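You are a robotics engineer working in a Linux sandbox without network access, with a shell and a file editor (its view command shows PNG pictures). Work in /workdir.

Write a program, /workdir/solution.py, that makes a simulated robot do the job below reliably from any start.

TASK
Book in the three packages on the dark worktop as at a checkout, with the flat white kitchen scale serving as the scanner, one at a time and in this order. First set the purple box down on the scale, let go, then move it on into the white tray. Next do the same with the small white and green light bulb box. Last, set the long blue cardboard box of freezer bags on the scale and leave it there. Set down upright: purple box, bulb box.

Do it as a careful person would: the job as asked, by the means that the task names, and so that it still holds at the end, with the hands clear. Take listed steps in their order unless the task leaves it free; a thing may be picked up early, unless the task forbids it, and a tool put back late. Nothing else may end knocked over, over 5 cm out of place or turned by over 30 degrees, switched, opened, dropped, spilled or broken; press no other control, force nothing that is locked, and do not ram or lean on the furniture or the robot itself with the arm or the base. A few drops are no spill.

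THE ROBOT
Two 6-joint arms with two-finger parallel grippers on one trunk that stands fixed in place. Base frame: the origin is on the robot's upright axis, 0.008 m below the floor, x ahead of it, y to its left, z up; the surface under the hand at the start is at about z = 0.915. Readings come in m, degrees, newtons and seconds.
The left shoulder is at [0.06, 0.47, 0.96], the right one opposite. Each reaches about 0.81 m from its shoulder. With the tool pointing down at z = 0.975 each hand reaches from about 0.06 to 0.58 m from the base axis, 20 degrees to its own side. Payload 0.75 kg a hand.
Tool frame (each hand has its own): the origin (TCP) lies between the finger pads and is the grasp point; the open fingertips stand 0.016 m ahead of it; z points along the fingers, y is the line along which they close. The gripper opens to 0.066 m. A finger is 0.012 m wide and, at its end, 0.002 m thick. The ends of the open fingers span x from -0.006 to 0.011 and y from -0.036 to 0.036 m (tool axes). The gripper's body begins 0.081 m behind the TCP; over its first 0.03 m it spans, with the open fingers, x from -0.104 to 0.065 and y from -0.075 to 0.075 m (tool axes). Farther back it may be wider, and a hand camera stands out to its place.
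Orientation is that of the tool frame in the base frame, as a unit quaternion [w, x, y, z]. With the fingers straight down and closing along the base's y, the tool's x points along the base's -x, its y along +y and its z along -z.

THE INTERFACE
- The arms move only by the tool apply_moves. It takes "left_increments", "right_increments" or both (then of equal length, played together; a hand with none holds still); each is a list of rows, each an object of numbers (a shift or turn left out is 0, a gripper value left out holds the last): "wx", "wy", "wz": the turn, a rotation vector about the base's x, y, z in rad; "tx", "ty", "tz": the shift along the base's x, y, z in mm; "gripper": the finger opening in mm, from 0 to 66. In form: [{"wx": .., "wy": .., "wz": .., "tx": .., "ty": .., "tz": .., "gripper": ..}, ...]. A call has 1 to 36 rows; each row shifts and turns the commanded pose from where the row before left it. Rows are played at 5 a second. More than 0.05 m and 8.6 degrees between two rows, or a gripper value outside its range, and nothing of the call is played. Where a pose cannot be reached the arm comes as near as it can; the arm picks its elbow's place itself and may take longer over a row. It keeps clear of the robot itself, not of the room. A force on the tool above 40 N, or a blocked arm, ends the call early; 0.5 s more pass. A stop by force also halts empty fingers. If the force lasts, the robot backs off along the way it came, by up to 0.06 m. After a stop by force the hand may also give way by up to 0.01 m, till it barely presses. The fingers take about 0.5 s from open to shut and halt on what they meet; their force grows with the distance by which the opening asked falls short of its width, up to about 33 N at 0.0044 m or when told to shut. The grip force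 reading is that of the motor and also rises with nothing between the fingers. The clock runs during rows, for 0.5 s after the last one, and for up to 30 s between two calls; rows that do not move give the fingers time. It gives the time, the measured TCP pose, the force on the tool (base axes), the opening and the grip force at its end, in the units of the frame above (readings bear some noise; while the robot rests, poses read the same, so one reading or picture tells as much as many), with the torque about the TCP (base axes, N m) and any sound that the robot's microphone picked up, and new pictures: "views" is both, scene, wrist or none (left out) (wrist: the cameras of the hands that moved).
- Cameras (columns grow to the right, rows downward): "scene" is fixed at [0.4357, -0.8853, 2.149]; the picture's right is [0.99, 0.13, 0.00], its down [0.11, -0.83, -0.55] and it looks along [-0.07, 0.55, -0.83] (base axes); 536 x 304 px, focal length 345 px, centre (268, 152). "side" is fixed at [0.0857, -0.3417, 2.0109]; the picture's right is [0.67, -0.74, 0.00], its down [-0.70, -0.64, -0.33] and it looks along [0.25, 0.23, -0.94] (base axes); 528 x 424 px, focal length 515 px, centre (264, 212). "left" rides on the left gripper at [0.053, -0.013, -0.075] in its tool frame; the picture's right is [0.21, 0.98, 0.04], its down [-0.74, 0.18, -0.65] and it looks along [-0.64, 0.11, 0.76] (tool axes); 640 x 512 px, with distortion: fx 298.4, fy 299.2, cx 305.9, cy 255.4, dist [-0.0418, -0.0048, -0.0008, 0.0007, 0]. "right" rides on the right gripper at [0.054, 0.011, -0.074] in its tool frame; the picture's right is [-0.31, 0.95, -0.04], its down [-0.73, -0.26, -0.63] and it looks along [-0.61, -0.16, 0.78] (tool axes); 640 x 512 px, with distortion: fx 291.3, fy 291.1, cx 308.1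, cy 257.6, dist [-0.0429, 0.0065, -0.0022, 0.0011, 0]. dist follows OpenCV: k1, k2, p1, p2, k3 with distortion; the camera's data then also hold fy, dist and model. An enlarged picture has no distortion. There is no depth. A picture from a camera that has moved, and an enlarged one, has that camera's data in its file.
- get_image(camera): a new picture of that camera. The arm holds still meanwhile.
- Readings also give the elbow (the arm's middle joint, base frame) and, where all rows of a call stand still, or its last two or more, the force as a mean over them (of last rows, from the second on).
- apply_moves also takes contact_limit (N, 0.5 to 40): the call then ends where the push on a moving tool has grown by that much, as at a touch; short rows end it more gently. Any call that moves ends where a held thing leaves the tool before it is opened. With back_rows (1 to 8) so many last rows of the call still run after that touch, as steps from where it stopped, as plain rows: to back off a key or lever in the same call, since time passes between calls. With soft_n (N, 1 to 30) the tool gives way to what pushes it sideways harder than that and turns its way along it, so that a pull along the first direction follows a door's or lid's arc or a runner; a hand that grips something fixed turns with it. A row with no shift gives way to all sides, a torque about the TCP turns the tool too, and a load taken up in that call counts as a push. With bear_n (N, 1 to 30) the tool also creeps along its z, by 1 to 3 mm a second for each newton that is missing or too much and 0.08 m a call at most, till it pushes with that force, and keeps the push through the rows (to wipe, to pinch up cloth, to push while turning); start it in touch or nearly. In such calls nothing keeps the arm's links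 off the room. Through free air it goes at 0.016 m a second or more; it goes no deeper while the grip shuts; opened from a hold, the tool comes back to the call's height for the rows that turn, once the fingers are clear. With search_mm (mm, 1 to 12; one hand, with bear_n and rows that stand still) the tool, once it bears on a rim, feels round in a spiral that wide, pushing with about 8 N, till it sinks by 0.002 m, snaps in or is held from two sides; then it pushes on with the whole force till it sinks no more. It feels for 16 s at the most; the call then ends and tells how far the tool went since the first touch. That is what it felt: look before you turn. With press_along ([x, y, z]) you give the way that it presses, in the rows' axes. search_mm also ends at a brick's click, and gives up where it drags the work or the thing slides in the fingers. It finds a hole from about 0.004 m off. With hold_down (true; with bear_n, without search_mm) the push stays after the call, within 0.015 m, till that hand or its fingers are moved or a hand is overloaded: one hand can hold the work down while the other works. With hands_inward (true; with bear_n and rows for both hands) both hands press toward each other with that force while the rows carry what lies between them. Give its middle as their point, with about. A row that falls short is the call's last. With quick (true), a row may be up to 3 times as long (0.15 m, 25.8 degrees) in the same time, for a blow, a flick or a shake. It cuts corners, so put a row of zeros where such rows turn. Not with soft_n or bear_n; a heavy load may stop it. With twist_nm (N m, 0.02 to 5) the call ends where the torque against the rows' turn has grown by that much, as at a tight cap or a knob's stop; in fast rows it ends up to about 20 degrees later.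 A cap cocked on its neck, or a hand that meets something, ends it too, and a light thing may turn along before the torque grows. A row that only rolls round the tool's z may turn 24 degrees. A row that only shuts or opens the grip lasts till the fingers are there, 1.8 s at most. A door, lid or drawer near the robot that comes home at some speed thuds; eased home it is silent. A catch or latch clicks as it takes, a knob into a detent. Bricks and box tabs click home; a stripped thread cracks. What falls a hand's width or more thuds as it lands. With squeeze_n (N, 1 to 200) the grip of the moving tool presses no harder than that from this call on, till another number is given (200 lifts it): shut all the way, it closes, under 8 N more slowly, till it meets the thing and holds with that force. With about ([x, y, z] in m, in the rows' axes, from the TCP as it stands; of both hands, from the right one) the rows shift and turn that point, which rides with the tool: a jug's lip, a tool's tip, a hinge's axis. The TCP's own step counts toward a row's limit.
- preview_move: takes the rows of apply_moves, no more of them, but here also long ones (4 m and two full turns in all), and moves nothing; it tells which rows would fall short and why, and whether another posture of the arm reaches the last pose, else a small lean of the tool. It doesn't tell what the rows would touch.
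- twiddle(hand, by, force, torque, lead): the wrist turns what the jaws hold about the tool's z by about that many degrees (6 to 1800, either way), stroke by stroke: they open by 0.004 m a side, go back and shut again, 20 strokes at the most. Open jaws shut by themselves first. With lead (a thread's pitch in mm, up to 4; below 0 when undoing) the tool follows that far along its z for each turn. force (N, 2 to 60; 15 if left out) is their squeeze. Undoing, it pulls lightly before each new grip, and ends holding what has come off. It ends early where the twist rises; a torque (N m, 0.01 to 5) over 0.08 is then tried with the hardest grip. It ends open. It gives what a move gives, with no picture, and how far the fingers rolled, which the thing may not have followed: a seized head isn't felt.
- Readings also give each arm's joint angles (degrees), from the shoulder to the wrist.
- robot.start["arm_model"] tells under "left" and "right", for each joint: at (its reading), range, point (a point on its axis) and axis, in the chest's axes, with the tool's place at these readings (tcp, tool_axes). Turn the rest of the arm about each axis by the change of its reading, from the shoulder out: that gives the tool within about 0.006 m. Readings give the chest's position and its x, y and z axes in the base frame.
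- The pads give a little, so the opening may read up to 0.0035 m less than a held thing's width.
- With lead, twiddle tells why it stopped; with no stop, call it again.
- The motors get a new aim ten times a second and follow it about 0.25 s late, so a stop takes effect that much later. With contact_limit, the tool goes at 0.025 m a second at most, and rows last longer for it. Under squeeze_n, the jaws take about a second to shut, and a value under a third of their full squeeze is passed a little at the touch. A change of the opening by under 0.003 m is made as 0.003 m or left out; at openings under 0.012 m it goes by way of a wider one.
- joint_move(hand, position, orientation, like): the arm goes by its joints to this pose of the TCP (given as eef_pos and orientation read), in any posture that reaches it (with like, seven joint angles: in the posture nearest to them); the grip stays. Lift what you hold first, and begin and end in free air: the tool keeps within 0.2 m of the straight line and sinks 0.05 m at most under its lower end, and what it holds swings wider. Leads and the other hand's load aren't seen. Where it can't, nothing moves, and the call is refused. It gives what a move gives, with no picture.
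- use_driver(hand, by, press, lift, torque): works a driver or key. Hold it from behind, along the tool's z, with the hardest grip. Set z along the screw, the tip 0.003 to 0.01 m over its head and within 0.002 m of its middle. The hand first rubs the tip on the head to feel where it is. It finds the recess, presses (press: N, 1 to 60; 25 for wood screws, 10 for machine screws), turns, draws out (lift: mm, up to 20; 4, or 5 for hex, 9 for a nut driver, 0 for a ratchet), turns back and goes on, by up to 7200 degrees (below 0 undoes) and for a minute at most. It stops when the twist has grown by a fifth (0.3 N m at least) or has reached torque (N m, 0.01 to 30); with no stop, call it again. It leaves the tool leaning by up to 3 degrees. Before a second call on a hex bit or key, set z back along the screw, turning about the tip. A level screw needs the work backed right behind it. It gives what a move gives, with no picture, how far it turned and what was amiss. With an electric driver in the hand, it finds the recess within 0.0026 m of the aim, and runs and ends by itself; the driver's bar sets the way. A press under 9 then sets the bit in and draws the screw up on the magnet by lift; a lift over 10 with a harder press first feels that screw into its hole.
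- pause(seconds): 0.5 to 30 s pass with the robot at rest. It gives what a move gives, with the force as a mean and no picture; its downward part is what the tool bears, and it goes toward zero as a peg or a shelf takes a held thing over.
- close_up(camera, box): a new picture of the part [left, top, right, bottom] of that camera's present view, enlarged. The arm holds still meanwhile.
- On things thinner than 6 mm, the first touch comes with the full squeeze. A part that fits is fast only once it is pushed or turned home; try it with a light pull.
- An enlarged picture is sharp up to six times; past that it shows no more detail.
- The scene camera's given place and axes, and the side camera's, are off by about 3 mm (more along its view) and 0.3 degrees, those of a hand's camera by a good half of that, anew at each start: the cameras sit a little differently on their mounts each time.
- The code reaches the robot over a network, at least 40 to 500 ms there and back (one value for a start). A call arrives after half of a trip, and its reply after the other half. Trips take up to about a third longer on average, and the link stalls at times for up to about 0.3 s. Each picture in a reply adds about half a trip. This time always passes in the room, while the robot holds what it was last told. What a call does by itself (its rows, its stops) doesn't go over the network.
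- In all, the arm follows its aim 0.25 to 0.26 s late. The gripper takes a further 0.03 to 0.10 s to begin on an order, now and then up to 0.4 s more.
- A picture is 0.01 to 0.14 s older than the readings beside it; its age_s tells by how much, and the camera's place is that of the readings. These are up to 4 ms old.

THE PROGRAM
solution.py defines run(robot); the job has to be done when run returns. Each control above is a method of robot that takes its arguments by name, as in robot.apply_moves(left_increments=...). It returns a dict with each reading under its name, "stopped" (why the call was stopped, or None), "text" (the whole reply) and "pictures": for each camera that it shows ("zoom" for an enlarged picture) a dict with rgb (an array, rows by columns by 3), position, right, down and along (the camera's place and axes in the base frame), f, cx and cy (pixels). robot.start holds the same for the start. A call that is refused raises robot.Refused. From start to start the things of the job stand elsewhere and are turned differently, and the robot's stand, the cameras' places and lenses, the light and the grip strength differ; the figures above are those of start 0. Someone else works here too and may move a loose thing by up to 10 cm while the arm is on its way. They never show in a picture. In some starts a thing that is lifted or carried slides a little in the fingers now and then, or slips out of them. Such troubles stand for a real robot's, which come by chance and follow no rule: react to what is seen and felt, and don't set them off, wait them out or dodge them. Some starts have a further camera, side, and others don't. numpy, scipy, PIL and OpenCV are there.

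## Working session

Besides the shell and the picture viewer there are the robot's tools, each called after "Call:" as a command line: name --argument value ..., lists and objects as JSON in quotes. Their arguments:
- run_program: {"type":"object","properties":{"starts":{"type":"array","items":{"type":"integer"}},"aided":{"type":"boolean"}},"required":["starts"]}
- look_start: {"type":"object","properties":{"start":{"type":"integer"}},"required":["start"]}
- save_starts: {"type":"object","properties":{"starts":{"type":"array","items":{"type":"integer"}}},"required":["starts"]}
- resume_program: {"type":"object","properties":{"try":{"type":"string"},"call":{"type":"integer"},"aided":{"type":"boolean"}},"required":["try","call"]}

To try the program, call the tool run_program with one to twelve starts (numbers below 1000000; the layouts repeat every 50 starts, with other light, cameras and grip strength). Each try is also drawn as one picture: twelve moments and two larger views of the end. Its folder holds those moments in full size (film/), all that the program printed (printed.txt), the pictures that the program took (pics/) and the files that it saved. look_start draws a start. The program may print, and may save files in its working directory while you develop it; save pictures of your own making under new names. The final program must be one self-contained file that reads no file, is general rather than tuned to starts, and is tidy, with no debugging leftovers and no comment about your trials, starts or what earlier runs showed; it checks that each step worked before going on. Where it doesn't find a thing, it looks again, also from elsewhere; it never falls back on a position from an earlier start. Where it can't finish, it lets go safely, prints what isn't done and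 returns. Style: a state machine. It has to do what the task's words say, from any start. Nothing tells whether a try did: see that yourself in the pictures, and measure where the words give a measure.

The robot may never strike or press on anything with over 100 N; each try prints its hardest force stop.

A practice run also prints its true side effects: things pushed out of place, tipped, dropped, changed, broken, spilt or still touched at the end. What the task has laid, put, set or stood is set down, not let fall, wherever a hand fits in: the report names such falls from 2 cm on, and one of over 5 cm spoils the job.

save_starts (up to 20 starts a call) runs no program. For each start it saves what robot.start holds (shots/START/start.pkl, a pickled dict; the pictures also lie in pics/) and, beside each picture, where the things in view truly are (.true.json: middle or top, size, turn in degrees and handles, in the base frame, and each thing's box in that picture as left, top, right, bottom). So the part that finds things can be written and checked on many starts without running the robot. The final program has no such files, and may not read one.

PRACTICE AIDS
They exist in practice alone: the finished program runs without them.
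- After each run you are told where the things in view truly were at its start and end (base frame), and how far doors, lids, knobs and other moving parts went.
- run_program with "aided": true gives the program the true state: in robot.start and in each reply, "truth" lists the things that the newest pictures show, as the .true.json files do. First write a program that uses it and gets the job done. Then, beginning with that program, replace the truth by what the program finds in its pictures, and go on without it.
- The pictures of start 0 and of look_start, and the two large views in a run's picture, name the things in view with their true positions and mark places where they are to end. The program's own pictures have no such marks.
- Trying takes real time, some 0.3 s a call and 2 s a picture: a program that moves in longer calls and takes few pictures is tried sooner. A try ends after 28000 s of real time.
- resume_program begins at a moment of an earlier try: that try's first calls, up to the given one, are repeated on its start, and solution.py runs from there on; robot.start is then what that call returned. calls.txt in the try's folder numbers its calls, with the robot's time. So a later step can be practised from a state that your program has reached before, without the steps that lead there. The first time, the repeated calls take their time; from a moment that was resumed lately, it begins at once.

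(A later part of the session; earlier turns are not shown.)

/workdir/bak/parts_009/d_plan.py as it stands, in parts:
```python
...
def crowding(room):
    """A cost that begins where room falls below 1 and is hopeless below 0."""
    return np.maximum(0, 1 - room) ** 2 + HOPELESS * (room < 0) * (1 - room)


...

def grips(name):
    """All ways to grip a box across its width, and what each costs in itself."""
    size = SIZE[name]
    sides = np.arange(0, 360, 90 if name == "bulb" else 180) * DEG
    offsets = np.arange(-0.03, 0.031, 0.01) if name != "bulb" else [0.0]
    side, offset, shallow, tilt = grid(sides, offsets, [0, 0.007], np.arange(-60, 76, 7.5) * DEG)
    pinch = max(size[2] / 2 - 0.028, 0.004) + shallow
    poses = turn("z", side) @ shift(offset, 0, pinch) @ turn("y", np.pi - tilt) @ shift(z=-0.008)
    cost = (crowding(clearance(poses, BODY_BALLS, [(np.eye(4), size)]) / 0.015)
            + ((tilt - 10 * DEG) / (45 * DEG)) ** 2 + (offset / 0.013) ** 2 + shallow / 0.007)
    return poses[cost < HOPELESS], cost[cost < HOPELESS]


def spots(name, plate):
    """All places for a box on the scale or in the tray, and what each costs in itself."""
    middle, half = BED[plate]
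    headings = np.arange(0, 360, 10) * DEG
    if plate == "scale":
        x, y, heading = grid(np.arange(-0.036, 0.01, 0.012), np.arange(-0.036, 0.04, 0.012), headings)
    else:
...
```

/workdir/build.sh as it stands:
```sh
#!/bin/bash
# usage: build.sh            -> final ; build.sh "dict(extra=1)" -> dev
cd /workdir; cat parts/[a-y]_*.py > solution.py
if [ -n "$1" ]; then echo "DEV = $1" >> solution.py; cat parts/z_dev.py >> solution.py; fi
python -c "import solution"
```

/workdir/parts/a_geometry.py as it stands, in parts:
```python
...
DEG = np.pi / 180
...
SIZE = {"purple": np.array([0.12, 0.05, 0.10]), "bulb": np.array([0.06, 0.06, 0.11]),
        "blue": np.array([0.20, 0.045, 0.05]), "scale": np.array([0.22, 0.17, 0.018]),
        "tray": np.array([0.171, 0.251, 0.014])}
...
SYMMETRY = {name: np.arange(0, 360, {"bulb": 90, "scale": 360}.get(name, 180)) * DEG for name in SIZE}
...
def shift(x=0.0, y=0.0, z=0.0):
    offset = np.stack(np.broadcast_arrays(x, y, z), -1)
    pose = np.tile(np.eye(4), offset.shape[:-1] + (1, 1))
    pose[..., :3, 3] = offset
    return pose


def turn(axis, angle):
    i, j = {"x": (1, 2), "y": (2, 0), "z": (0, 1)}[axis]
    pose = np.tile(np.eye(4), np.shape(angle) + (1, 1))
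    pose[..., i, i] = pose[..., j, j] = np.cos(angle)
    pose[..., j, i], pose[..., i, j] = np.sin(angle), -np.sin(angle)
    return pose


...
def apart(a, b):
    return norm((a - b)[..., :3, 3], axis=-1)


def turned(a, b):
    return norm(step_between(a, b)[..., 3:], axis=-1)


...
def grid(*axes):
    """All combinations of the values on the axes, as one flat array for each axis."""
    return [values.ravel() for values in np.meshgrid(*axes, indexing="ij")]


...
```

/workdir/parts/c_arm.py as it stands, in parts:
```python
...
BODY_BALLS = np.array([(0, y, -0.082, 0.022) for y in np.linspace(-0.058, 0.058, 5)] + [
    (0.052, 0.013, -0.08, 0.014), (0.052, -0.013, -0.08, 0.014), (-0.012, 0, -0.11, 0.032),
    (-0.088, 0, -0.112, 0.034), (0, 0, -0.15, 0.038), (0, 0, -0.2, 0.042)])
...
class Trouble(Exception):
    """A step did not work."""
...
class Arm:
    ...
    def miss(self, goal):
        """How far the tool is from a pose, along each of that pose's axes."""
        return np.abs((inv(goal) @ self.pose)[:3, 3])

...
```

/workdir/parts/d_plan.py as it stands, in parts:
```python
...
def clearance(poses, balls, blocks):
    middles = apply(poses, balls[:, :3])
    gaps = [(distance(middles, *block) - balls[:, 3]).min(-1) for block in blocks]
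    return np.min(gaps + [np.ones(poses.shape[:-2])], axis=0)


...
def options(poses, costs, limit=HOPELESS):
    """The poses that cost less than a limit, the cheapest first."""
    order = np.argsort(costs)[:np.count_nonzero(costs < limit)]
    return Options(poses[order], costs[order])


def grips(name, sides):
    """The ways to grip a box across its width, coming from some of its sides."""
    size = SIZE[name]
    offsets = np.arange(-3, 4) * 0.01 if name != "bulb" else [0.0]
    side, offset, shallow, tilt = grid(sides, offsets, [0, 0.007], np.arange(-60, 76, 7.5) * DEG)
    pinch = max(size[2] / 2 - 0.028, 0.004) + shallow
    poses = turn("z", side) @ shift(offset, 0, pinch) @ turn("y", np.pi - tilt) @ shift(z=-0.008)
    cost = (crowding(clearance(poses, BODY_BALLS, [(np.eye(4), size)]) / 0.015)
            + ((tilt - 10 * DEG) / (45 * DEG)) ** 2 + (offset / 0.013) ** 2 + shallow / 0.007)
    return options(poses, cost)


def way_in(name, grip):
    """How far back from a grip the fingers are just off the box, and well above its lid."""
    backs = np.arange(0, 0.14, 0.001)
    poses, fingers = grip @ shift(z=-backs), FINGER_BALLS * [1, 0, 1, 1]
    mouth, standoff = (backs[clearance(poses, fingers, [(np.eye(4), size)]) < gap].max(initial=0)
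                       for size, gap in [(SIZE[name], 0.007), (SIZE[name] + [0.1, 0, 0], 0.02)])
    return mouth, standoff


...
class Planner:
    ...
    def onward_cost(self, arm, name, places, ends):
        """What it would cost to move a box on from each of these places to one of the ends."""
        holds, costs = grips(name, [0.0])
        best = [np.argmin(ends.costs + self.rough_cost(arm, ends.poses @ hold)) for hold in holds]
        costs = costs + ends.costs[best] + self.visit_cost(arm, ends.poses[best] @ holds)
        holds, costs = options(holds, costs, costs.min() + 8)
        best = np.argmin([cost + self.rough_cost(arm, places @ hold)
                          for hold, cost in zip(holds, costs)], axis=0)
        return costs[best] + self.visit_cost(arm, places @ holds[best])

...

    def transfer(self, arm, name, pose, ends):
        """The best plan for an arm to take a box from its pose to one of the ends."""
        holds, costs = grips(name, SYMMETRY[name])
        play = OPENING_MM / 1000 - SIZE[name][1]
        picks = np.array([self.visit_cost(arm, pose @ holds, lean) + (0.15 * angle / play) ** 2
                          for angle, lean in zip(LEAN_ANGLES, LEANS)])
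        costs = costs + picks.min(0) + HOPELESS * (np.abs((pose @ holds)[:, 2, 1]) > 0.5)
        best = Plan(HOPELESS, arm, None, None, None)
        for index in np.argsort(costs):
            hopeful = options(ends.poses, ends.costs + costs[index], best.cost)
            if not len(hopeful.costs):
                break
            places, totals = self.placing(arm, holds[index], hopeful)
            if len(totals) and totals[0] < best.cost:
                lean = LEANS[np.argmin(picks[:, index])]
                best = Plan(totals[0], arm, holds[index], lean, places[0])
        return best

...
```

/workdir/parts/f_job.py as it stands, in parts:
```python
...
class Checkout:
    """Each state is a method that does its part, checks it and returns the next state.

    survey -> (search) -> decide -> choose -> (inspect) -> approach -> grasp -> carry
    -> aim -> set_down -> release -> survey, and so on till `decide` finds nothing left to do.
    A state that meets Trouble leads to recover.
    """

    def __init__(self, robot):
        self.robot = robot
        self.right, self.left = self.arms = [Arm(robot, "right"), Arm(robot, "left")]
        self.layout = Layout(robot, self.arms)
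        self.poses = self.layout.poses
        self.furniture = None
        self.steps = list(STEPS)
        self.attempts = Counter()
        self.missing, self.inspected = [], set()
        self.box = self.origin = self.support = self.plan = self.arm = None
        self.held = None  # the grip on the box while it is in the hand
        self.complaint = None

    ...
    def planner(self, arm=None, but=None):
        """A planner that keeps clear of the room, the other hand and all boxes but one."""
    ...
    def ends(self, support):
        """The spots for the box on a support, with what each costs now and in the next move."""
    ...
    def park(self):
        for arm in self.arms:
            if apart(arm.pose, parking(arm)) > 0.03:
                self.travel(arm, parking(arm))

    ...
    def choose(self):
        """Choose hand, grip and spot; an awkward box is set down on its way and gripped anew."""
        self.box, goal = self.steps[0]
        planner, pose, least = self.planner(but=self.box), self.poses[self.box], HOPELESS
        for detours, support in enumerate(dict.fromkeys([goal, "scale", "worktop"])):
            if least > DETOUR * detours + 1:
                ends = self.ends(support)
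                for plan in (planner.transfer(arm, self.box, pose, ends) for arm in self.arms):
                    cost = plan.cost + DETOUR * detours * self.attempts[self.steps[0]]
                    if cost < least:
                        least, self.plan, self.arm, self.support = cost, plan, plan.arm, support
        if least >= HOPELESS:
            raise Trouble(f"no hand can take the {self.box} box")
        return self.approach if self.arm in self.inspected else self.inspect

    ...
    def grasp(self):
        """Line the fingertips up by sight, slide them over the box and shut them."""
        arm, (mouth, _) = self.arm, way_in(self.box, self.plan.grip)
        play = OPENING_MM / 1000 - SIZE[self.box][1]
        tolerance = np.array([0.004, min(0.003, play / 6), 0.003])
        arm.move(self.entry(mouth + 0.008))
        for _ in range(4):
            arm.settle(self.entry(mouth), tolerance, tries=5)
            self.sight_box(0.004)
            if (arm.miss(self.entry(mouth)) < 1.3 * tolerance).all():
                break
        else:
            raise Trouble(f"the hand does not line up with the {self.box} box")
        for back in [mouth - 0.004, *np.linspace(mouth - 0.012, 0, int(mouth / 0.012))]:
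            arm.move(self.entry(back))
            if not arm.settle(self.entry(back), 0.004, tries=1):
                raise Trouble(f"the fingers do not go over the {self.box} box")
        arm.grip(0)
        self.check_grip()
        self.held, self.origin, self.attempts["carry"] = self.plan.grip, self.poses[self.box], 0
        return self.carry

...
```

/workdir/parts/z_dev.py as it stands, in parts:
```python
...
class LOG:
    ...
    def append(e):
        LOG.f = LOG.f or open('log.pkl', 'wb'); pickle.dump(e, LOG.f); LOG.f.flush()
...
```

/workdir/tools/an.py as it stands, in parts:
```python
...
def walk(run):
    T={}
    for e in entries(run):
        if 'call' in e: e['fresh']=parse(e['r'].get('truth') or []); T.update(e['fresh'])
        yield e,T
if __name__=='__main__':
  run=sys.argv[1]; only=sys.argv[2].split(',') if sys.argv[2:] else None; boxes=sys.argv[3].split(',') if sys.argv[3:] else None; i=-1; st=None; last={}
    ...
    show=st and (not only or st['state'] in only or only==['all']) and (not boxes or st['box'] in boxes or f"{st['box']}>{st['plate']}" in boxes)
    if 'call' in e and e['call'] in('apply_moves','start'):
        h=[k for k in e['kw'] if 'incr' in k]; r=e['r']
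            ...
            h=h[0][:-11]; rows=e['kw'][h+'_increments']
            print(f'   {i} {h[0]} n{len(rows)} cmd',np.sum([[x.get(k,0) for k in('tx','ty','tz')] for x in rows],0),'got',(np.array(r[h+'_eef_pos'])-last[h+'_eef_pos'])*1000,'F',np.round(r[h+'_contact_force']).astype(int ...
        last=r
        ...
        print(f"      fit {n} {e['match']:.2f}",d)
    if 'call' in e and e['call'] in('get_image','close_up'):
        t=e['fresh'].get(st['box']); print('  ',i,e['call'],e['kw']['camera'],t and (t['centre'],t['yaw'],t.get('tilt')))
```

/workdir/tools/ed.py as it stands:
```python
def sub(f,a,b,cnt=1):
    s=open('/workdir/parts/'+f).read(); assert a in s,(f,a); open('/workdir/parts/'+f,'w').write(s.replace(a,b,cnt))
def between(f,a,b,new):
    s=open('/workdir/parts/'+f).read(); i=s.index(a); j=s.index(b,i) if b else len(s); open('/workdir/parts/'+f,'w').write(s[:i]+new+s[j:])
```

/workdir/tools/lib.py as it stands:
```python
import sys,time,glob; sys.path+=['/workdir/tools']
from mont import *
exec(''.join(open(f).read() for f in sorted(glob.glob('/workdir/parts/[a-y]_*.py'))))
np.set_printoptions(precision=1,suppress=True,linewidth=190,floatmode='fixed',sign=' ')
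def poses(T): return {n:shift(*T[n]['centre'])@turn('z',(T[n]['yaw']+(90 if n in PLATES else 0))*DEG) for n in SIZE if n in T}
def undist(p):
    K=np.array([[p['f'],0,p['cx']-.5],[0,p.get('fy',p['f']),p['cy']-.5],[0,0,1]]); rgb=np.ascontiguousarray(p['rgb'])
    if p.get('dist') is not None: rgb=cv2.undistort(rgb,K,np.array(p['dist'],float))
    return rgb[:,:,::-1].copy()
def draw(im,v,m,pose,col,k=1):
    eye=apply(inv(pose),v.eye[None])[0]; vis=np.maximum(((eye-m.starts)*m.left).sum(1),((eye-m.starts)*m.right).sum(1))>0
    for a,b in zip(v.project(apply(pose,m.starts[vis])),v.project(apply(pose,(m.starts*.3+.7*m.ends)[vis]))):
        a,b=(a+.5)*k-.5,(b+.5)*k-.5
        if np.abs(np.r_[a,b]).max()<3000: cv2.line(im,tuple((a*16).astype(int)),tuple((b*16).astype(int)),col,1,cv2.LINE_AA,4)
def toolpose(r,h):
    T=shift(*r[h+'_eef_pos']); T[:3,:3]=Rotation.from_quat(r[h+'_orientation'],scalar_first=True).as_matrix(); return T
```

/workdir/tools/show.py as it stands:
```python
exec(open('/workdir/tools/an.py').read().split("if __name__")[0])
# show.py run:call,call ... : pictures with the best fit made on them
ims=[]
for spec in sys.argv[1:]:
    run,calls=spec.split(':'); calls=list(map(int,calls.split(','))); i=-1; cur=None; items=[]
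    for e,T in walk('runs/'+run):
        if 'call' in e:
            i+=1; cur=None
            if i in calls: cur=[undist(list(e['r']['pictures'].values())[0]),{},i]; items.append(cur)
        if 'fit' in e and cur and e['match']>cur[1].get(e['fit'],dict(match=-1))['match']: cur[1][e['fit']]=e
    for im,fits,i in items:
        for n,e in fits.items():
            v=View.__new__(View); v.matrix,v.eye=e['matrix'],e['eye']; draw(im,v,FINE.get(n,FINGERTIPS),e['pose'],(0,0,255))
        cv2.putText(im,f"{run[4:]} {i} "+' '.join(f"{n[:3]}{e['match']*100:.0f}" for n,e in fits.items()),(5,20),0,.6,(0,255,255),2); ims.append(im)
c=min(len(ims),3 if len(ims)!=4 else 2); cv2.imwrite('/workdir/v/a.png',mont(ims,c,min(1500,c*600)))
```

```bash
cd /workdir && python - <<'E'
exec(open('/workdir/tools/ed.py').read())
between('d_plan.py','def grips(','def way_in','''def grips(name):
    """The ways to grip a box across its width, coming from one of its ends."""
    size = SIZE[name]
    offsets = np.arange(-3, 4) * 0.01 if name != "bulb" else [0.0]
    offset, shallow, tilt = grid(offsets, [0, 0.007], np.arange(-60, 76, 7.5) * DEG)
    pinch = max(size[2] / 2 - 0.028, 0.004) + shallow
    poses = shift(offset, 0, pinch) @ turn("y", np.pi - tilt) @ shift(z=-0.008)
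    cost = (crowding(clearance(poses, BODY_BALLS, [(np.eye(4), size)]) / 0.015)
            + ((tilt - 10 * DEG) / (45 * DEG)) ** 2 + (offset / 0.013) ** 2 + shallow / 0.007)
    return options(poses, cost)


def all_round(name, holds):
    """These grips, and their twins on the other sides of the box."""
    twins = turn("z", SYMMETRY[name])[:, None] @ holds.poses
    return options(np.concatenate(twins), np.tile(holds.costs, len(twins)))


''')
sub('d_plan.py','grips(name, [0.0])','grips(name)')
sub('d_plan.py','holds, costs = options(holds, costs, costs.min() + 8)','holds, costs = all_round(name, options(holds, np.minimum(costs, 50), costs.min() + 8))')
sub('d_plan.py','grips(name, SYMMETRY[name])','all_round(name, grips(name))')
E
(python tools/t_plan.py 15 21 22 14 39 31 5 0 > /tmp/p1 2>&1 &  MOVE=1 python tools/t_plan.py 2 5 8 13 15 21 22 30 32 34 > /tmp/p2 2>&1; wait); cat /tmp/p1 /tmp/p2
```

```text
15 |rW7 b40 c6|rS5 t68 b40|lT1|rS3 t52|lT0|rS4 t52 28s
21 |rS8 t52 b33|lT1|rS1|lT0|rS1 13s
22 |rW4|rS4 t52|lT1|rS1 t52|lT0|rS2 24s
14 |rS4 c8|lT1|rS2|lT0|rS0 12s
39 |rS4 c6|lT1|rS2|lT0|rS1 13s
31 |rS3 c6|lT1|rS1|lT0|rS0 12s
5 |lS2 t52 b39|lT0|rS1 t52|lT0|rS2 13s
0 |rS1|lT1|rS1|rT1|rS0 9s
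2 |lS2 t52|lT0|mv|rS0|lT0|rS0 11s
5 |lS2 t52 b39|lT0|mv|rS1 t53|lT0|rS2 12s
8 |rS1|mv|lT1|rS1|lT0|rS0 12s
13 |rS3 c11|lT1|mv|rS1|lT0|rS1 12s
15 |mv|rS5 t68 b40|lT1|rS3 t52|lT0|rS4 t52 19s
21 |rS8 t52 b33|mv|lT1|rS1|lT0|rS1 11s
22 |mv|rW4|rS3 t52|lT1|rS1 t52|lT0|rS2 24s
30 |rS3|mv|lT5|rS1|lT0|rS2 17s
32 |rS1|mv|lT1|rS1|lT0|rS1 13s
34 |mv|rS2|lT2 t52|rS1|rT1 t52|rS0 8s
```

```bash
cd /workdir && python - <<'E'
exec(open('/workdir/tools/ed.py').read())
sub('d_plan.py','''    def transfer(self, arm, name, pose, ends):
        """The best plan for an arm to take a box from its pose to one of the ends."""
        holds, costs = all_round(name, grips(name))
''','''    def transfer(self, arm, name, pose, ends, failures):
        """The best plan to take a box from its pose to one of the ends, shunning failed grips."""
        holds, costs = all_round(name, grips(name))
        for failed in failures:
            costs += 2 * (apart(pose @ holds, failed) < 0.03) * (turned(pose @ holds, failed) < 0.2)
''')
sub('f_job.py','''                for plan in (planner.transfer(arm, self.box, pose, ends) for arm in self.arms):
''','''                for arm in self.arms:
                    plan = planner.transfer(arm, self.box, pose, ends, self.failures)
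''')
sub('f_job.py','cost, plan, plan.arm, support','cost, plan, arm, support')
sub('f_job.py','self.missing, self.inspected = [], set()','self.missing, self.failures, self.inspected = [], [], set()')
sub('f_job.py','''                raise Trouble(f"the fingers do not go''','''                self.failures.append(self.poses[self.box] @ self.plan.grip)
                raise Trouble(f"the fingers do not go''')
E
./build.sh "dict()"
cat > tools/sum.py <<'E'
exec(open('/workdir/tools/an.py').read().split("if __name__")[0])
# one line per run: weakest sightings, pictures, largest forces, how far bystanders moved
for run in sys.argv[1:]:
    st=None; acc={}; miss=[]; nz=0; F={}; nl=0; best=None; wr=[]; seq=''; prev={}; moves=[]; i=-1
    for e,T in walk(run):
        if 'state' in e or 'call' in e:
            if best is not None: wr.append(best); best=None
        if 'state' in e:
            st=e
            if e['state'] in('search','recover','give_up'): seq+=e['state'][:3]+' '
            if e['state']=='grasp': seq+=e['hand'][0]+e['plate'][0].upper()+' '
        if 'accept' in e:
            if e['ok']: acc[e['accept']]=min(acc.get(e['accept'],1),e['belief'])
            else: miss.append(e['accept'][:2]+('' if st['state']!='aim' else '@'))
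        if 'learn' in e: nl+=not e['learn']
        if 'fit' in e and st['state'] in('approach','grasp','release'): best=max(best or 0,e['match'])
        nz+=e.get('call')=='close_up'
        if e.get('call')=='apply_moves' and st['hand']: F[st['state']]=max(F.get(st['state'],0),e['r'][st['hand']+'_contact_force'][2])
        if 'call' in e:
            i+=1
            for n,t in e['fresh'].items():
                if n in SIZE:
                    if n in prev and not (n==st['box'] and st['state'] in('carry','aim','set_down','release')):
                        d=norm(np.subtract(t['centre'],prev[n]))
                        if d>.005: moves.append(f"{n}{d*1000:.0f}@{i}{st['state'][:3]}")
                    prev[n]=t['centre']
    print(run[9:],seq,'| beliefs',*[f'{k[:2]}{v*100:.0f}' for k,v in acc.items()],'| missed',*miss,'| zooms',nz,'unlearnt',nl,'wrist',np.round(np.sort(wr)[:3]*100).astype(int),'Fz',*[f'{F.get(k,0):.0f}' for k in('grasp','carry','set_down')],'| moved',*moves,f"| cpu {st['t']:.0f} mem {st['mem']//1000}")
E
```

```text
(no output)
```

Call:
run_program --starts '[65,71,22,17,37,39,31]' --aided true

```text
start 65: the program ran to its end; ended at 424 s after 311 calls; force stops 0; side effects: none; picture: runs/011_start65/film.png
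truly, at the start (base frame, m): household box middle [0.53, -0.089, 0.95], turned 58.0 degrees; kitchen scale pan top [0.547, 0.084, 0.918], turned -95.0 degrees; fruit tray top [0.49, 0.34, 0.906], turned -80.0 degrees; bulb box middle [0.56, -0.192, 0.955], turned -159.0 degrees; household box middle [0.555, -0.289, 0.925], turned 163.0 degrees; kitchen scale tare button middle [0.439, 0.037, 0.919], slid to -0.0 (shut 0.0, open 0.002); kitchen scale middle [0.529, 0.085, 0.909], turned -95.0 degrees; fruit tray middle [0.49, 0.34, 0.907], turned -80.0 degrees; mini oven function dial middle [0.672, 0.055, 1.117], turned to 0.0 degrees (shut 0.0, open 140.0); mini oven timer dial middle [0.672, 0.055, 1.021], turned to 0.0 degrees (shut 0.0, open 240.0); mini oven temperature dial middle [0.672, 0.055, 1.212], turned to 0.0 degrees (shut 0.0, open 240.0)
truly, at the end (base frame, m): household box middle [0.476, 0.386, 0.956], turned -170.0 degrees; kitchen scale pan top [0.547, 0.084, 0.918], turned -95.0 degrees; fruit tray top [0.491, 0.34, 0.906], turned -80.0 degrees; bulb box middle [0.493, 0.285, 0.961], turned -72.0 degrees; household box middle [0.533, 0.085, 0.943], turned -124.0 degrees
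truly, parts that move: kitchen scale tare button slides from 0 (shut) to 2 (open) mm: -0 at the start, -0 to -0 on the way, -0 at the end; mini oven function dial turns from 0 (shut) to 140 (open) degrees: 0 at the start, 0 to 0 on the way, 0 at the end; mini oven timer dial turns from 0 (shut) to 240 (open) degrees: 0 at the start, 0 to 0 on the way, 0 at the end; mini oven temperature dial turns from 0 (shut) to 240 (open) degrees: 0 at the start, 0 to 0 on the way, 0 at the end; drill bit case lid turns from 0 (shut) to 100 (open) degrees: 0 at the start, 0 to 0 on the way, 0 at the end; worktop drawer slides from 0 (shut) to 400 (open) mm: 0 at the start, 0 to 0 on the way, 0 at the end; blender speed dial turns from 0 (shut) to 120 (open) degrees: 0 at the start, 0 to 0 on the way, 0 at the end; mini oven door turns from 0 (shut) to 86 (open) degrees: 0 at the start, 0 to 0 on the way, 0 at the end
done: purple box, scale
done: purple box, tray
done: bulb box, scale
done: bulb box, tray
done: blue box, scale

start 71: the program ran to its end; ended at 324 s after 214 calls; force stops 0; side effects: none; picture: runs/011_start71/film.png
truly, at the start (base frame, m): household box middle [0.521, -0.182, 0.954], turned 121.0 degrees; kitchen scale pan top [0.501, 0.011, 0.922], turned -84.0 degrees; fruit tray top [0.473, 0.246, 0.91], turned -97.0 degrees; bulb box middle [0.384, -0.22, 0.959], turned -23.0 degrees; household box middle [0.446, -0.41, 0.929], turned -155.0 degrees; kitchen scale tare button middle [0.404, -0.055, 0.923], slid to -0.0 (shut 0.0, open 0.002); kitchen scale middle [0.483, 0.009, 0.913], turned -84.0 degrees; fruit tray middle [0.473, 0.246, 0.911], turned -97.0 degrees; mini oven function dial middle [0.606, -0.054, 1.121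], turned to 0.0 degrees (shut 0.0, open 140.0); mini oven timer dial middle [0.606, -0.054, 1.025], turned to 0.0 degrees (shut 0.0, open 240.0); mini oven temperature dial middle [0.606, -0.054, 1.216], turned to 0.0 degrees (shut 0.0, open 240.0); mini oven door middle [0.633, 0.224, 1.116], turned to 0.0 degrees (shut 0.0, open 86.0)
truly, at the end (base frame, m): household box middle [0.478, 0.29, 0.96], turned 172.0 degrees; kitchen scale pan top [0.501, 0.011, 0.922], turned -84.0 degrees; fruit tray top [0.474, 0.245, 0.91], turned -97.0 degrees; bulb box middle [0.467, 0.192, 0.965], turned 102.0 degrees; household box middle [0.486, -0.021, 0.947], turned -123.0 degrees; kitchen scale tare button middle [0.404, -0.055, 0.923], slid to -0.0 (shut 0.0, open 0.002); fruit tray middle [0.474, 0.245, 0.911], turned -97.0 degrees
truly, parts that move: kitchen scale tare button slides from 0 (shut) to 2 (open) mm: -0 at the start, -0 to -0 on the way, -0 at the end; mini oven function dial turns from 0 (shut) to 140 (open) degrees: 0 at the start, 0 to 0 on the way, 0 at the end; mini oven timer dial turns from 0 (shut) to 240 (open) degrees: 0 at the start, 0 to 0 on the way, 0 at the end; mini oven temperature dial turns from 0 (shut) to 240 (open) degrees: 0 at the start, 0 to 0 on the way, 0 at the end; mini oven door turns from 0 (shut) to 86 (open) degrees: 0 at the start, 0 to 0 on the way, 0 at the end; drill bit case lid turns from 0 (shut) to 100 (open) degrees: 0 at the start, 0 to 0 on the way, 0 at the end; blender speed dial turns from 0 (shut) to 120 (open) degrees: 0 at the start, 0 to 0 on the way, 0 at the end; blender jug rotor turns from 0 (shut) to 360 (open) degrees: 0 at the start, 0 to 0 on the way, 0 at the end
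done: purple box, scale
the purple box slid in the fingers
done: purple box, tray
done: bulb box, scale
done: bulb box, tray
done: blue box, scale

start 22: the program ran to its end; ended at 410 s after 282 calls; force stops 0; side effects: none; picture: runs/011_start22/film.png
truly, at the start (base frame, m): household box middle [0.499, -0.135, 0.953], turned -135.0 degrees; kitchen scale pan top [0.513, 0.052, 0.921], turned -88.0 degrees; fruit tray top [0.465, 0.296, 0.909], turned -89.0 degrees; bulb box middle [0.381, -0.233, 0.958], turned -79.0 degrees; household box middle [0.433, -0.365, 0.928], turned 158.0 degrees; kitchen scale middle [0.495, 0.052, 0.912], turned -88.0 degrees; fruit tray middle [0.465, 0.296, 0.91], turned -89.0 degrees; mini oven function dial middle [0.618, -0.002, 1.12], turned to 0.0 degrees (shut 0.0, open 140.0); mini oven timer dial middle [0.618, -0.002, 1.024], turned to 0.0 degrees (shut 0.0, open 240.0); mini oven temperature dial middle [0.618, -0.002, 1.215], turned to 0.0 degrees (shut 0.0, open 240.0); mini oven door middle [0.638, 0.276, 1.115], turned to 0.0 degrees (shut 0.0, open 86.0)
truly, at the end (base frame, m): household box middle [0.46, 0.343, 0.959], turned 1.0 degrees; kitchen scale pan top [0.513, 0.052, 0.921], turned -88.0 degrees; fruit tray top [0.467, 0.295, 0.909], turned -89.0 degrees; bulb box middle [0.468, 0.244, 0.964], turned -78.0 degrees; household box middle [0.487, 0.024, 0.946], turned -118.0 degrees; fruit tray middle [0.467, 0.295, 0.91], turned -89.0 degrees
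truly, parts that move: mini oven function dial turns from 0 (shut) to 140 (open) degrees: 0 at the start, 0 to 0 on the way, 0 at the end; mini oven timer dial turns from 0 (shut) to 240 (open) degrees: 0 at the start, 0 to 0 on the way, 0 at the end; mini oven temperature dial turns from 0 (shut) to 240 (open) degrees: 0 at the start, 0 to 0 on the way, 0 at the end; mini oven door turns from 0 (shut) to 86 (open) degrees: 0 at the start, 0 to 0 on the way, 0 at the end; blender speed dial turns from 0 (shut) to 120 (open) degrees: 0 at the start, 0 to 0 on the way, 0 at the end; drill bit case lid turns from 0 (shut) to 100 (open) degrees: -0 at the start, -0 to -0 on the way, -0 at the end; worktop drawer slides from 0 (shut) to 400 (open) mm: 0 at the start, 0 to 0 on the way, 0 at the end; kitchen scale tare button slides from 0 (shut) to 2 (open) mm: -0 at the start, -0 to -0 on the way, -0 at the end
carry: stopped in row 8 (right hand): the held thing left the tool; the commanded pose is now the measured one
done: purple box, scale
done: purple box, tray
done: bulb box, scale
approach: the bulb box is not where it was
done: bulb box, tray
done: blue box, scale

start 17: the program ran to its end; ended at 369 s after 221 calls; force stops 0; side effects: none; picture: runs/011_start17/film.png
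truly, at the start (base frame, m): household box middle [0.367, -0.31, 0.964], turned -23.0 degrees; kitchen scale pan top [0.441, -0.132, 0.932], turned -97.0 degrees; fruit tray top [0.432, 0.099, 0.92], turned -100.0 degrees; bulb box middle [0.422, -0.446, 0.969], turned 94.0 degrees; household box middle [0.41, -0.573, 0.939], turned 4.0 degrees; kitchen scale tare button middle [0.331, -0.174, 0.933], slid to -0.0 (shut 0.0, open 0.002); mini oven function dial middle [0.554, -0.193, 1.131], turned to 0.0 degrees (shut 0.0, open 140.0); mini oven temperature dial middle [0.554, -0.193, 1.226], turned to 0.0 degrees (shut 0.0, open 240.0); tumble dryer door middle [0.386, 0.728, 1.39], turned to 0.0 degrees (shut 0.0, open 115.0); mini oven timer dial middle [0.554, -0.193, 1.035], turned to 0.0 degrees (shut 0.0, open 240.0); tumble dryer condenser door middle [0.395, 0.84, 1.002], turned to 0.0 degrees (shut 0.0, open 110.0); kitchen scale middle [0.423, -0.13, 0.923], turned -97.0 degrees; blender plug middle [0.548, -0.422, 0.938], turned 2.0 degrees; washing machine programme dial middle [0.363, 0.715, 0.814], turned to 0.0 degrees (shut 0.0, open 280.0); washing machine power button middle [0.348, 0.463, 0.846], slid to -0.0 (shut 0.0, open 0.003); washing machine temperature button middle [0.362, 0.607, 0.789], slid to -0.0 (shut 0.0, open 0.003)
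truly, at the end (base frame, m): household box middle [0.436, 0.151, 0.97], turned 169.0 degrees; kitchen scale pan top [0.441, -0.132, 0.932], turned -97.0 degrees; fruit tray top [0.432, 0.099, 0.92], turned -100.0 degrees; bulb box middle [0.424, 0.052, 0.975], turned -120.0 degrees; household box middle [0.438, -0.132, 0.957], turned 54.0 degrees; kitchen scale tare button middle [0.331, -0.174, 0.933], slid to -0.0 (shut 0.0, open 0.002); kitchen scale middle [0.423, -0.13, 0.923], turned -97.0 degrees; washing machine power button middle [0.348, 0.463, 0.846], slid to -0.0 (shut 0.0, open 0.003); fruit tray middle [0.432, 0.099, 0.921], turned -100.0 degrees
truly, parts that move: kitchen scale tare button slides from 0 (shut) to 2 (open) mm: -0 at the start, -0 to -0 on the way, -0 at the end; mini oven function dial turns from 0 (shut) to 140 (open) degrees: 0 at the start, 0 to 0 on the way, 0 at the end; mini oven temperature dial turns from 0 (shut) to 240 (open) degrees: 0 at the start, 0 to 0 on the way, 0 at the end; tumble dryer door turns from 0 (shut) to 115 (open) degrees: 0 at the start, 0 to 0 on the way, 0 at the end; mini oven timer dial turns from 0 (shut) to 240 (open) degrees: 0 at the start, 0 to 0 on the way, 0 at the end; tumble dryer condenser door turns from 0 (shut) to 110 (open) degrees: 0 at the start, 0 to 0 on the way, 0 at the end; washing machine programme dial turns from 0 (shut) to 280 (open) degrees: 0 at the start, 0 to 0 on the way, 0 at the end; washing machine power button slides from 0 (shut) to 3 (open) mm: -0 at the start, -0 to -0 on the way, -0 at the end
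done: purple box, scale
done: purple box, tray
done: bulb box, scale
done: bulb box, tray
done: blue box, scale

start 37: the program ran to its end; ended at 292 s after 221 calls; force stops 0; side effects: none; picture: runs/011_start37/film.png
truly, at the start (base frame, m): household box middle [0.422, -0.257, 0.951], turned 173.0 degrees; kitchen scale pan top [0.437, -0.06, 0.919], turned -90.0 degrees; fruit tray top [0.423, 0.171, 0.907], turned -90.0 degrees; bulb box middle [0.374, -0.352, 0.956], turned -164.0 degrees; household box middle [0.349, -0.496, 0.926], turned -4.0 degrees; blender plug middle [0.551, -0.37, 0.925], turned -14.0 degrees; blender speed dial middle [0.629, -0.353, 1.001], turned to 0.0 degrees (shut 0.0, open 120.0); mini oven function dial middle [0.533, -0.13, 1.118], turned to 0.0 degrees (shut 0.0, open 140.0); mini oven timer dial middle [0.533, -0.13, 1.022], turned to 0.0 degrees (shut 0.0, open 240.0); mini oven temperature dial middle [0.533, -0.13, 1.213], turned to 0.0 degrees (shut 0.0, open 240.0); blender jug middle [0.693, -0.402, 1.165], turned -109.0 degrees; blender jug rotor middle [0.701, -0.378, 1.087], turned to 0.0 degrees (shut 0.0, open 360.0); kitchen scale tare button middle [0.333, -0.115, 0.92], slid to -0.0 (shut 0.0, open 0.002); drill bit case middle [0.688, -0.229, 1.032], turned -97.0 degrees; blender middle [0.701, -0.378, 0.985], turned -109.0 degrees; drill bit case lid middle [0.69, -0.207, 1.032], turned to 0.0 degrees (shut 0.0, open 100.0)
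truly, at the end (base frame, m): household box middle [0.422, 0.221, 0.957], turned 0.0 degrees; kitchen scale pan top [0.437, -0.06, 0.919], turned -90.0 degrees; fruit tray top [0.424, 0.17, 0.907], turned -90.0 degrees; bulb box middle [0.421, 0.118, 0.962], turned -171.0 degrees; household box middle [0.435, -0.066, 0.944], turned 70.0 degrees; kitchen scale tare button middle [0.333, -0.115, 0.92], slid to -0.0 (shut 0.0, open 0.002); fruit tray middle [0.424, 0.17, 0.908], turned -90.0 degrees; kitchen scale middle [0.419, -0.06, 0.91], turned -90.0 degrees; mini oven function dial middle [0.533, -0.13, 1.118], turned to 0.0 degrees (shut 0.0, open 140.0)
truly, parts that move: blender speed dial turns from 0 (shut) to 120 (open) degrees: 0 at the start, 0 to 0 on the way, 0 at the end; mini oven function dial turns from 0 (shut) to 140 (open) degrees: 0 at the start, 0 to 0 on the way, 0 at the end; mini oven timer dial turns from 0 (shut) to 240 (open) degrees: 0 at the start, 0 to 0 on the way, 0 at the end; mini oven temperature dial turns from 0 (shut) to 240 (open) degrees: 0 at the start, 0 to 0 on the way, 0 at the end; blender jug rotor turns from 0 (shut) to 360 (open) degrees: 0 at the start, 0 to 0 on the way, 0 at the end; kitchen scale tare button slides from 0 (shut) to 2 (open) mm: -0 at the start, -0 to -0 on the way, -0 at the end; drill bit case lid turns from 0 (shut) to 100 (open) degrees: 0 at the start, 0 to 0 on the way, 0 at the end; washing machine power button slides from 0 (shut) to 3 (open) mm: -0 at the start, -0 to -0 on the way, -0 at the end
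the purple box slid in the fingers
done: purple box, scale
done: purple box, tray
done: bulb box, scale
done: bulb box, tray
done: blue box, scale

start 39: the program ran to its end; ended at 374 s after 227 calls; force stops 0; side effects: none; picture: runs/011_start39/film.png
truly, at the start (base frame, m): household box middle [0.444, -0.152, 0.954], turned 13.0 degrees; kitchen scale pan top [0.493, 0.012, 0.922], turned -105.0 degrees; fruit tray top [0.458, 0.256, 0.91], turned -93.0 degrees; bulb box middle [0.457, -0.249, 0.959], turned -84.0 degrees; household box middle [0.414, -0.383, 0.929], turned -151.0 degrees; kitchen scale tare button middle [0.378, -0.014, 0.923], slid to -0.0 (shut 0.0, open 0.002); kitchen scale middle [0.475, 0.016, 0.913], turned -105.0 degrees; fruit tray middle [0.458, 0.256, 0.911], turned -93.0 degrees; mini oven function dial middle [0.598, -0.034, 1.121], turned to 0.0 degrees (shut 0.0, open 140.0); mini oven timer dial middle [0.598, -0.034, 1.025], turned to 0.0 degrees (shut 0.0, open 240.0); mini oven temperature dial middle [0.598, -0.034, 1.216], turned to 0.0 degrees (shut 0.0, open 240.0); mini oven door middle [0.624, 0.244, 1.116], turned to 0.0 degrees (shut 0.0, open 86.0)
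truly, at the end (base frame, m): household box middle [0.46, 0.305, 0.96], turned 177.0 degrees; kitchen scale pan top [0.493, 0.012, 0.922], turned -105.0 degrees; fruit tray top [0.458, 0.254, 0.91], turned -93.0 degrees; bulb box middle [0.458, 0.203, 0.965], turned -172.0 degrees; household box middle [0.472, 0.0, 0.947], turned -135.0 degrees; fruit tray middle [0.458, 0.254, 0.911], turned -93.0 degrees; kitchen scale tare button middle [0.378, -0.014, 0.923], slid to -0.0 (shut 0.0, open 0.002)
truly, parts that move: kitchen scale tare button slides from 0 (shut) to 2 (open) mm: -0 at the start, -0 to -0 on the way, -0 at the end; mini oven function dial turns from 0 (shut) to 140 (open) degrees: 0 at the start, 0 to 0 on the way, 0 at the end; mini oven timer dial turns from 0 (shut) to 240 (open) degrees: 0 at the start, 0 to 0 on the way, 0 at the end; mini oven temperature dial turns from 0 (shut) to 240 (open) degrees: 0 at the start, 0 to 0 on the way, 0 at the end; mini oven door turns from 0 (shut) to 86 (open) degrees: 0 at the start, 0 to 0 on the way, 0 at the end; drill bit case lid turns from 0 (shut) to 100 (open) degrees: 0 at the start, 0 to 0 on the way, 0 at the end; blender speed dial turns from 0 (shut) to 120 (open) degrees: 0 at the start, 0 to 0 on the way, 0 at the end; blender jug rotor turns from 0 (shut) to 360 (open) degrees: 0 at the start, 0 to 0 on the way, 0 at the end
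done: purple box, scale
done: purple box, tray
approach: the bulb box is not where it was
done: bulb box, scale
the bulb box slid in the fingers
done: bulb box, tray
done: blue box, scale

start 31: the program ran to its end; ended at 291 s after 220 calls; force stops 0; side effects: none; picture: runs/011_start31/film.png
truly, at the start (base frame, m): household box middle [0.408, -0.149, 0.961], turned 45.0 degrees; kitchen scale pan top [0.44, 0.032, 0.929], turned -82.0 degrees; fruit tray top [0.392, 0.256, 0.917], turned -82.0 degrees; bulb box middle [0.452, -0.257, 0.966], turned 7.0 degrees; household box middle [0.401, -0.359, 0.936], turned -178.0 degrees; kitchen scale tare button middle [0.344, -0.037, 0.93], slid to -0.0 (shut 0.0, open 0.002); kitchen scale middle [0.422, 0.029, 0.92], turned -82.0 degrees; fruit tray middle [0.392, 0.256, 0.918], turned -82.0 degrees; mini oven function dial middle [0.569, -0.018, 1.128], turned to 0.0 degrees (shut 0.0, open 140.0); mini oven timer dial middle [0.569, -0.018, 1.032], turned to 0.0 degrees (shut 0.0, open 240.0); mini oven temperature dial middle [0.569, -0.018, 1.223], turned to 0.0 degrees (shut 0.0, open 240.0); mini oven door middle [0.567, 0.261, 1.123], turned to 0.0 degrees (shut 0.0, open 86.0); blender plug middle [0.6, -0.245, 0.935], turned 11.0 degrees; worktop drawer middle [0.521, 0.13, 0.765], slid to 0.0 (shut 0.0, open 0.4)
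truly, at the end (base frame, m): household box middle [0.381, 0.304, 0.967], turned -173.0 degrees; kitchen scale pan top [0.44, 0.032, 0.929], turned -82.0 degrees; fruit tray top [0.393, 0.256, 0.917], turned -82.0 degrees; bulb box middle [0.396, 0.203, 0.972], turned 107.0 degrees; household box middle [0.439, 0.018, 0.954], turned -111.0 degrees; fruit tray middle [0.393, 0.256, 0.918], turned -82.0 degrees; kitchen scale tare button middle [0.344, -0.037, 0.93], slid to -0.0 (shut 0.0, open 0.002)
truly, parts that move: kitchen scale tare button slides from 0 (shut) to 2 (open) mm: -0 at the start, -0 to -0 on the way, -0 at the end; mini oven function dial turns from 0 (shut) to 140 (open) degrees: 0 at the start, 0 to 0 on the way, 0 at the end; mini oven timer dial turns from 0 (shut) to 240 (open) degrees: 0 at the start, 0 to 0 on the way, 0 at the end; mini oven temperature dial turns from 0 (shut) to 240 (open) degrees: 0 at the start, 0 to 0 on the way, 0 at the end; mini oven door turns from 0 (shut) to 86 (open) degrees: 0 at the start, 0 to 0 on the way, 0 at the end; worktop drawer slides from 0 (shut) to 400 (open) mm: 0 at the start, 0 to 0 on the way, 0 at the end; drill bit case lid turns from 0 (shut) to 100 (open) degrees: 0 at the start, 0 to 0 on the way, 0 at the end; blender speed dial turns from 0 (shut) to 120 (open) degrees: 0 at the start, 0 to 0 on the way, 0 at the end
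done: purple box, scale
done: purple box, tray
done: bulb box, scale
done: bulb box, tray
done: blue box, scale
```

```bash
cd /workdir && python tools/an.py runs/011_start22 carry,recover,survey 'purple>worktop' | grep -v inhand | head -22 | cut -c1-140; python tools/an.py runs/011_start39 approach,recover 'bulb>scale' | head -12 | cut -c1-120; python tools/an.py runs/011_start65 survey,search 'blue>scale' | egrep "close_up|blue|get_im" | cut -c1-70 | head -16;  python tools/an.py runs/011_start65 search 'blue>scale' | grep -A1 get_im | cut -c1-70
```

```text
carry purple worktop right
   18 r n8 cmd [ 0.9 -0.4 69.2] got [  3.8   1.0  47.2] F [ 5  3  3] 0.0019 stopped in row 8 (right hand): the held thing left the tool; the
recover purple worktop right
   19 r n5 cmd [ 0  0  0] got [ 0.1  0.9 -0.8] F [-2  0 -2] 0.0657 
   20 r n3 cmd [-2.6 -4.5 21.6] got [-1.7 -2.9  4.1] F [ 1  3 -8] 0.0657 
   21 r n4 cmd [-5.5 -3.8 18.8] got [-4.6 -5.5 18.8] F [ -2   0 -10] 0.0657 
survey purple worktop right
   22 r n15 cmd [-393.7 -125.2   60.2] got [-393.8 -122.9   87.8] F [ 3  8  6] 0.0657 
   23 close_up side ([0.5, -0.135, 0.953], -135.0, 0)
      accept scale 0.76 [-1.8 -1.8  5.0  0.0  0.0 -0.1]
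      accept tray 0.87 [-1.3 -2.3  5.0  0.0  0.0 -0.1]
      accept purple 0.57 [-1.0 -1.6  5.0  0.0  0.0  0.1]
   24 close_up side ([0.5, -0.135, 0.953], -135.0, 0)
      accept blue 0.61 [-2.1 -0.3  5.0  0.0  0.0 -0.1]
      accept bulb 0.61 [-0.8 -1.9  5.0  0.0  0.0  0.3]
carry purple worktop right
   35 r n8 cmd [ 0.8 -0.4 67.0] got [ 2.4 -0.2 39.1] F [ -4  -1 -11] 0.0487 
   36 get_image right ([0.503, -0.135, 0.992], -135.0, 0)
   37 r n7 cmd [-11.5 -10.2  -3.6] got [-8.3 -8.4  0.0] F [ 19  13   1] 0.0487 
   38 get_image right ([0.494, -0.144, 0.992], -120.0, 0)
   39 r n7 cmd [ -1.1  -0.7 -12.3] got [-6.3 -2.9  6.0] F [-22 -10 -10] 0.0487 
   40 get_image right ([0.487, -0.147, 0.997], -105.0, 0)
approach bulb scale right
   94 r n14 cmd [320.4  11.9 -75.9] got [315.1   9.9 -84.9] F [-11  -7  -4] 0.066 
   95 get_image right ([0.463, -0.185, 0.959], -85.0, 0)
      fit bulb 0.25 [-22.3 -54.8  15.5  -1.3   8.6   3.3]
      fit bulb 0.22 [-14.0 -55.1  11.9   0.2   6.7   5.2]
      fit bulb 0.16 [ -0.4 -69.9   5.8   4.7  -0.2  -0.4]
recover bulb scale right
   96 r n5 cmd [ 0  0  0] got [ 0.1  0.0  0.0] F [-12  -6  -5] 0.066 
   97 r n3 cmd [-10.1  -0.6  18.0] got [-6.1  0.4  8.1] F [ 1 -1 -8] 0.066 
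approach bulb scale right
   101 r n14 cmd [376.2  37.2 -77.4] got [371.8  38.0 -79.3] F [-18  -3  -6] 0.066 
   102 get_image right ([0.463, -0.185, 0.959], -85.0, 0)
survey blue scale right
   266 close_up side ([0.533, 0.085, 0.943], -124.0, 0)
   267 close_up side ([0.533, 0.085, 0.943], -124.0, 0)
   268 close_up side ([0.533, 0.085, 0.943], -124.0, 0)
      accept blue 0.40 [ 2.3 -4.9  8.0  0.0 -0.0  0.1]
   269 close_up side ([0.533, 0.085, 0.943], -124.0, 0)
   270 close_up scene ([0.533, 0.085, 0.943], -124.0, 0)
   271 close_up scene ([0.533, 0.085, 0.943], -124.0, 0)
   272 close_up scene ([0.533, 0.085, 0.943], -124.0, 0)
      accept blue 0.38 [-3.2 -2.3  8.0  0.0  0.0 -0.2]
search blue scale right
   274 get_image right ([0.533, 0.085, 0.943], -124.0, 0)
      accept blue 0.24 [-315.7 -456.0  -27.3   -0.5   -2.1   33.9]
   275 close_up side ([0.533, 0.085, 0.943], -124.0, 0)
   276 close_up side ([0.533, 0.085, 0.943], -124.0, 0)
   277 close_up side ([0.533, 0.085, 0.943], -124.0, 0)
   274 get_image right ([0.533, 0.085, 0.943], -124.0, 0)
      accept blue 0.24 [-315.7 -456.0  -27.3   -0.5   -2.1   33.9]
--
   283 get_image left ([0.533, 0.085, 0.943], -124.0, 0)
      accept blue 0.24 [-319.1  145.5  -27.5    2.2   -2.3   34.4]
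--
   292 get_image right ([0.533, 0.085, 0.943], -124.0, 0)
      accept blue 0.28 [-278.0 -494.3   -4.5   -5.8   -2.3   39.0]
--
   301 get_image left ([0.533, 0.085, 0.943], -124.0, 0)
      accept blue 0.22 [-160.8  153.5   -4.2   -0.4   -3.6   41.5]
--
   310 get_image right ([0.533, 0.085, 0.943], -124.0, 0)
      accept blue 0.51 [ 9.2  4.8  2.5 -0.8 -2.5 -0.3]
```

```bash
cd /workdir && python tools/show.py 011_start65:267,271,274,283,310,262 011_start39:95 011_start22:187,188
```

```text
Traceback (most recent call last):
  File "/workdir/tools/show.py", line 9, in <module>
    if i in calls: cur=[undist(list(e['r']['pictures'].values())[0]),{},i]; items.append(cur)
                               ~~~~~~~~~~~~~~~~~~~~~~~~~~~~~~~~~^^^
IndexError: list index out of range
```

View /workdir/v/a.png

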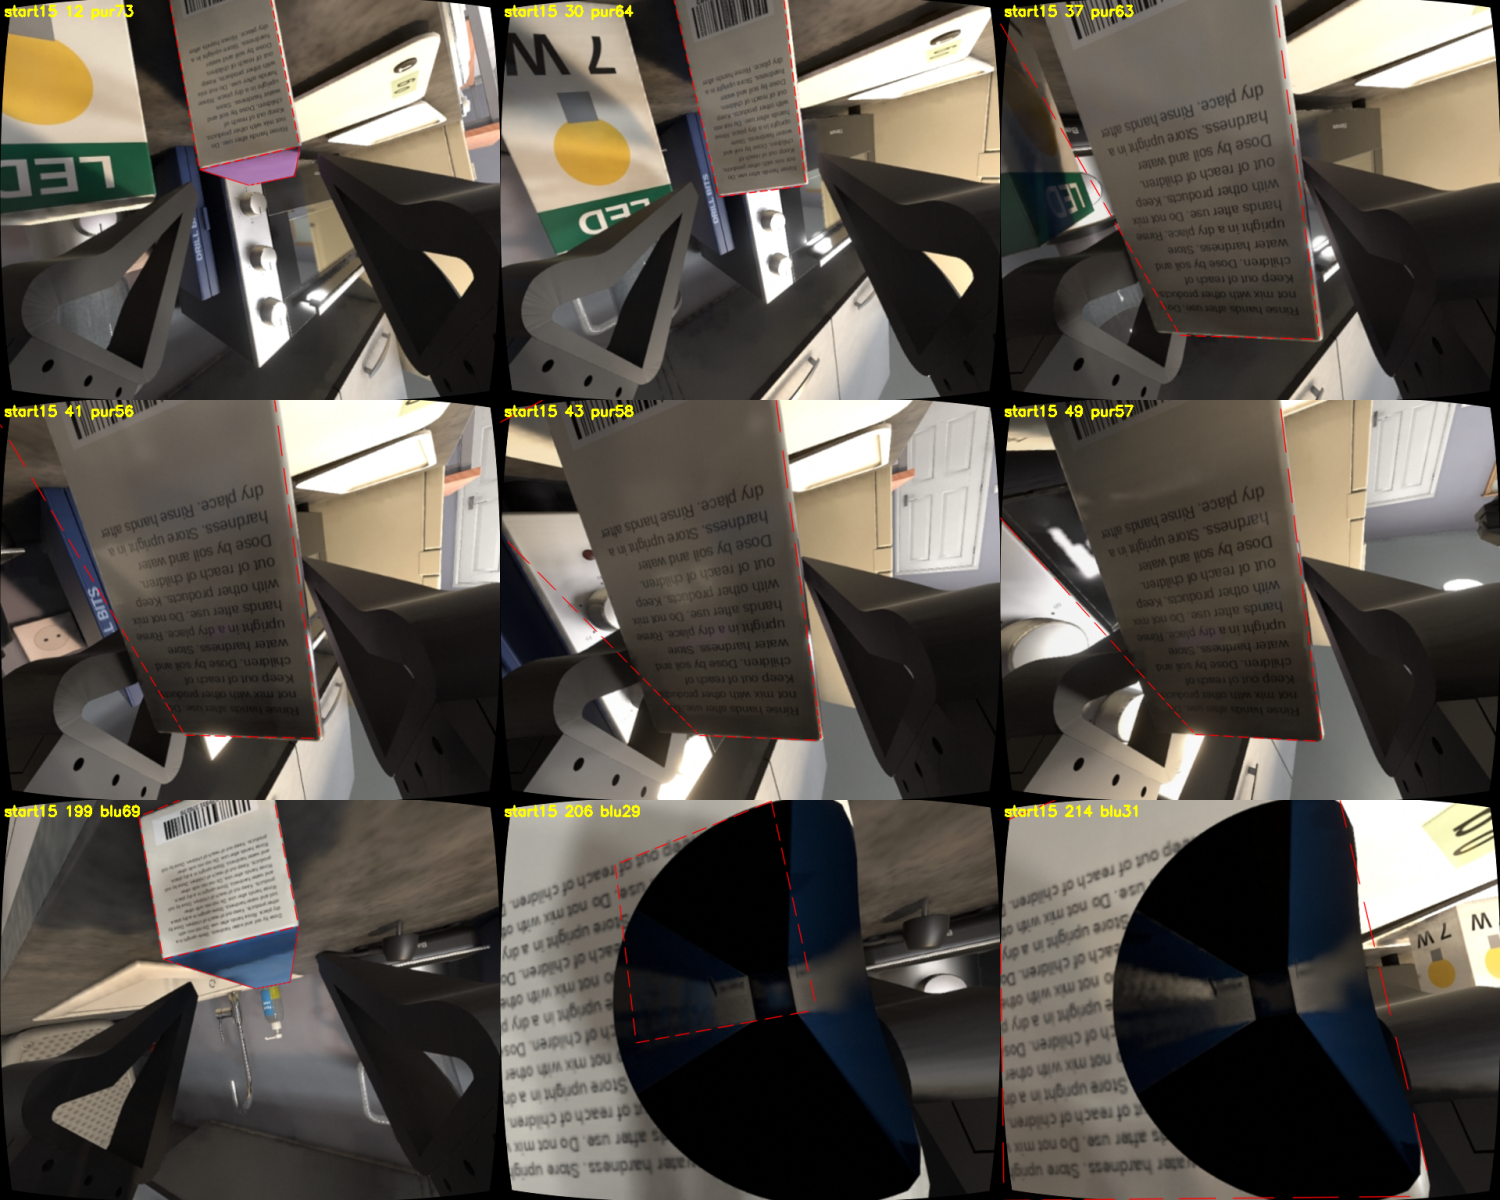

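```bash
cd /workdir && sed -i "s/if i in calls: cur=/if i in calls and e['r'].get('pictures'): cur=/; s/min(1500,c\*600)/min(1350,c*550)/" tools/show.py && python tools/show.py 011_start65:267,271,274,283,310 011_start39:95 && echo ok
```

```text
ok
```

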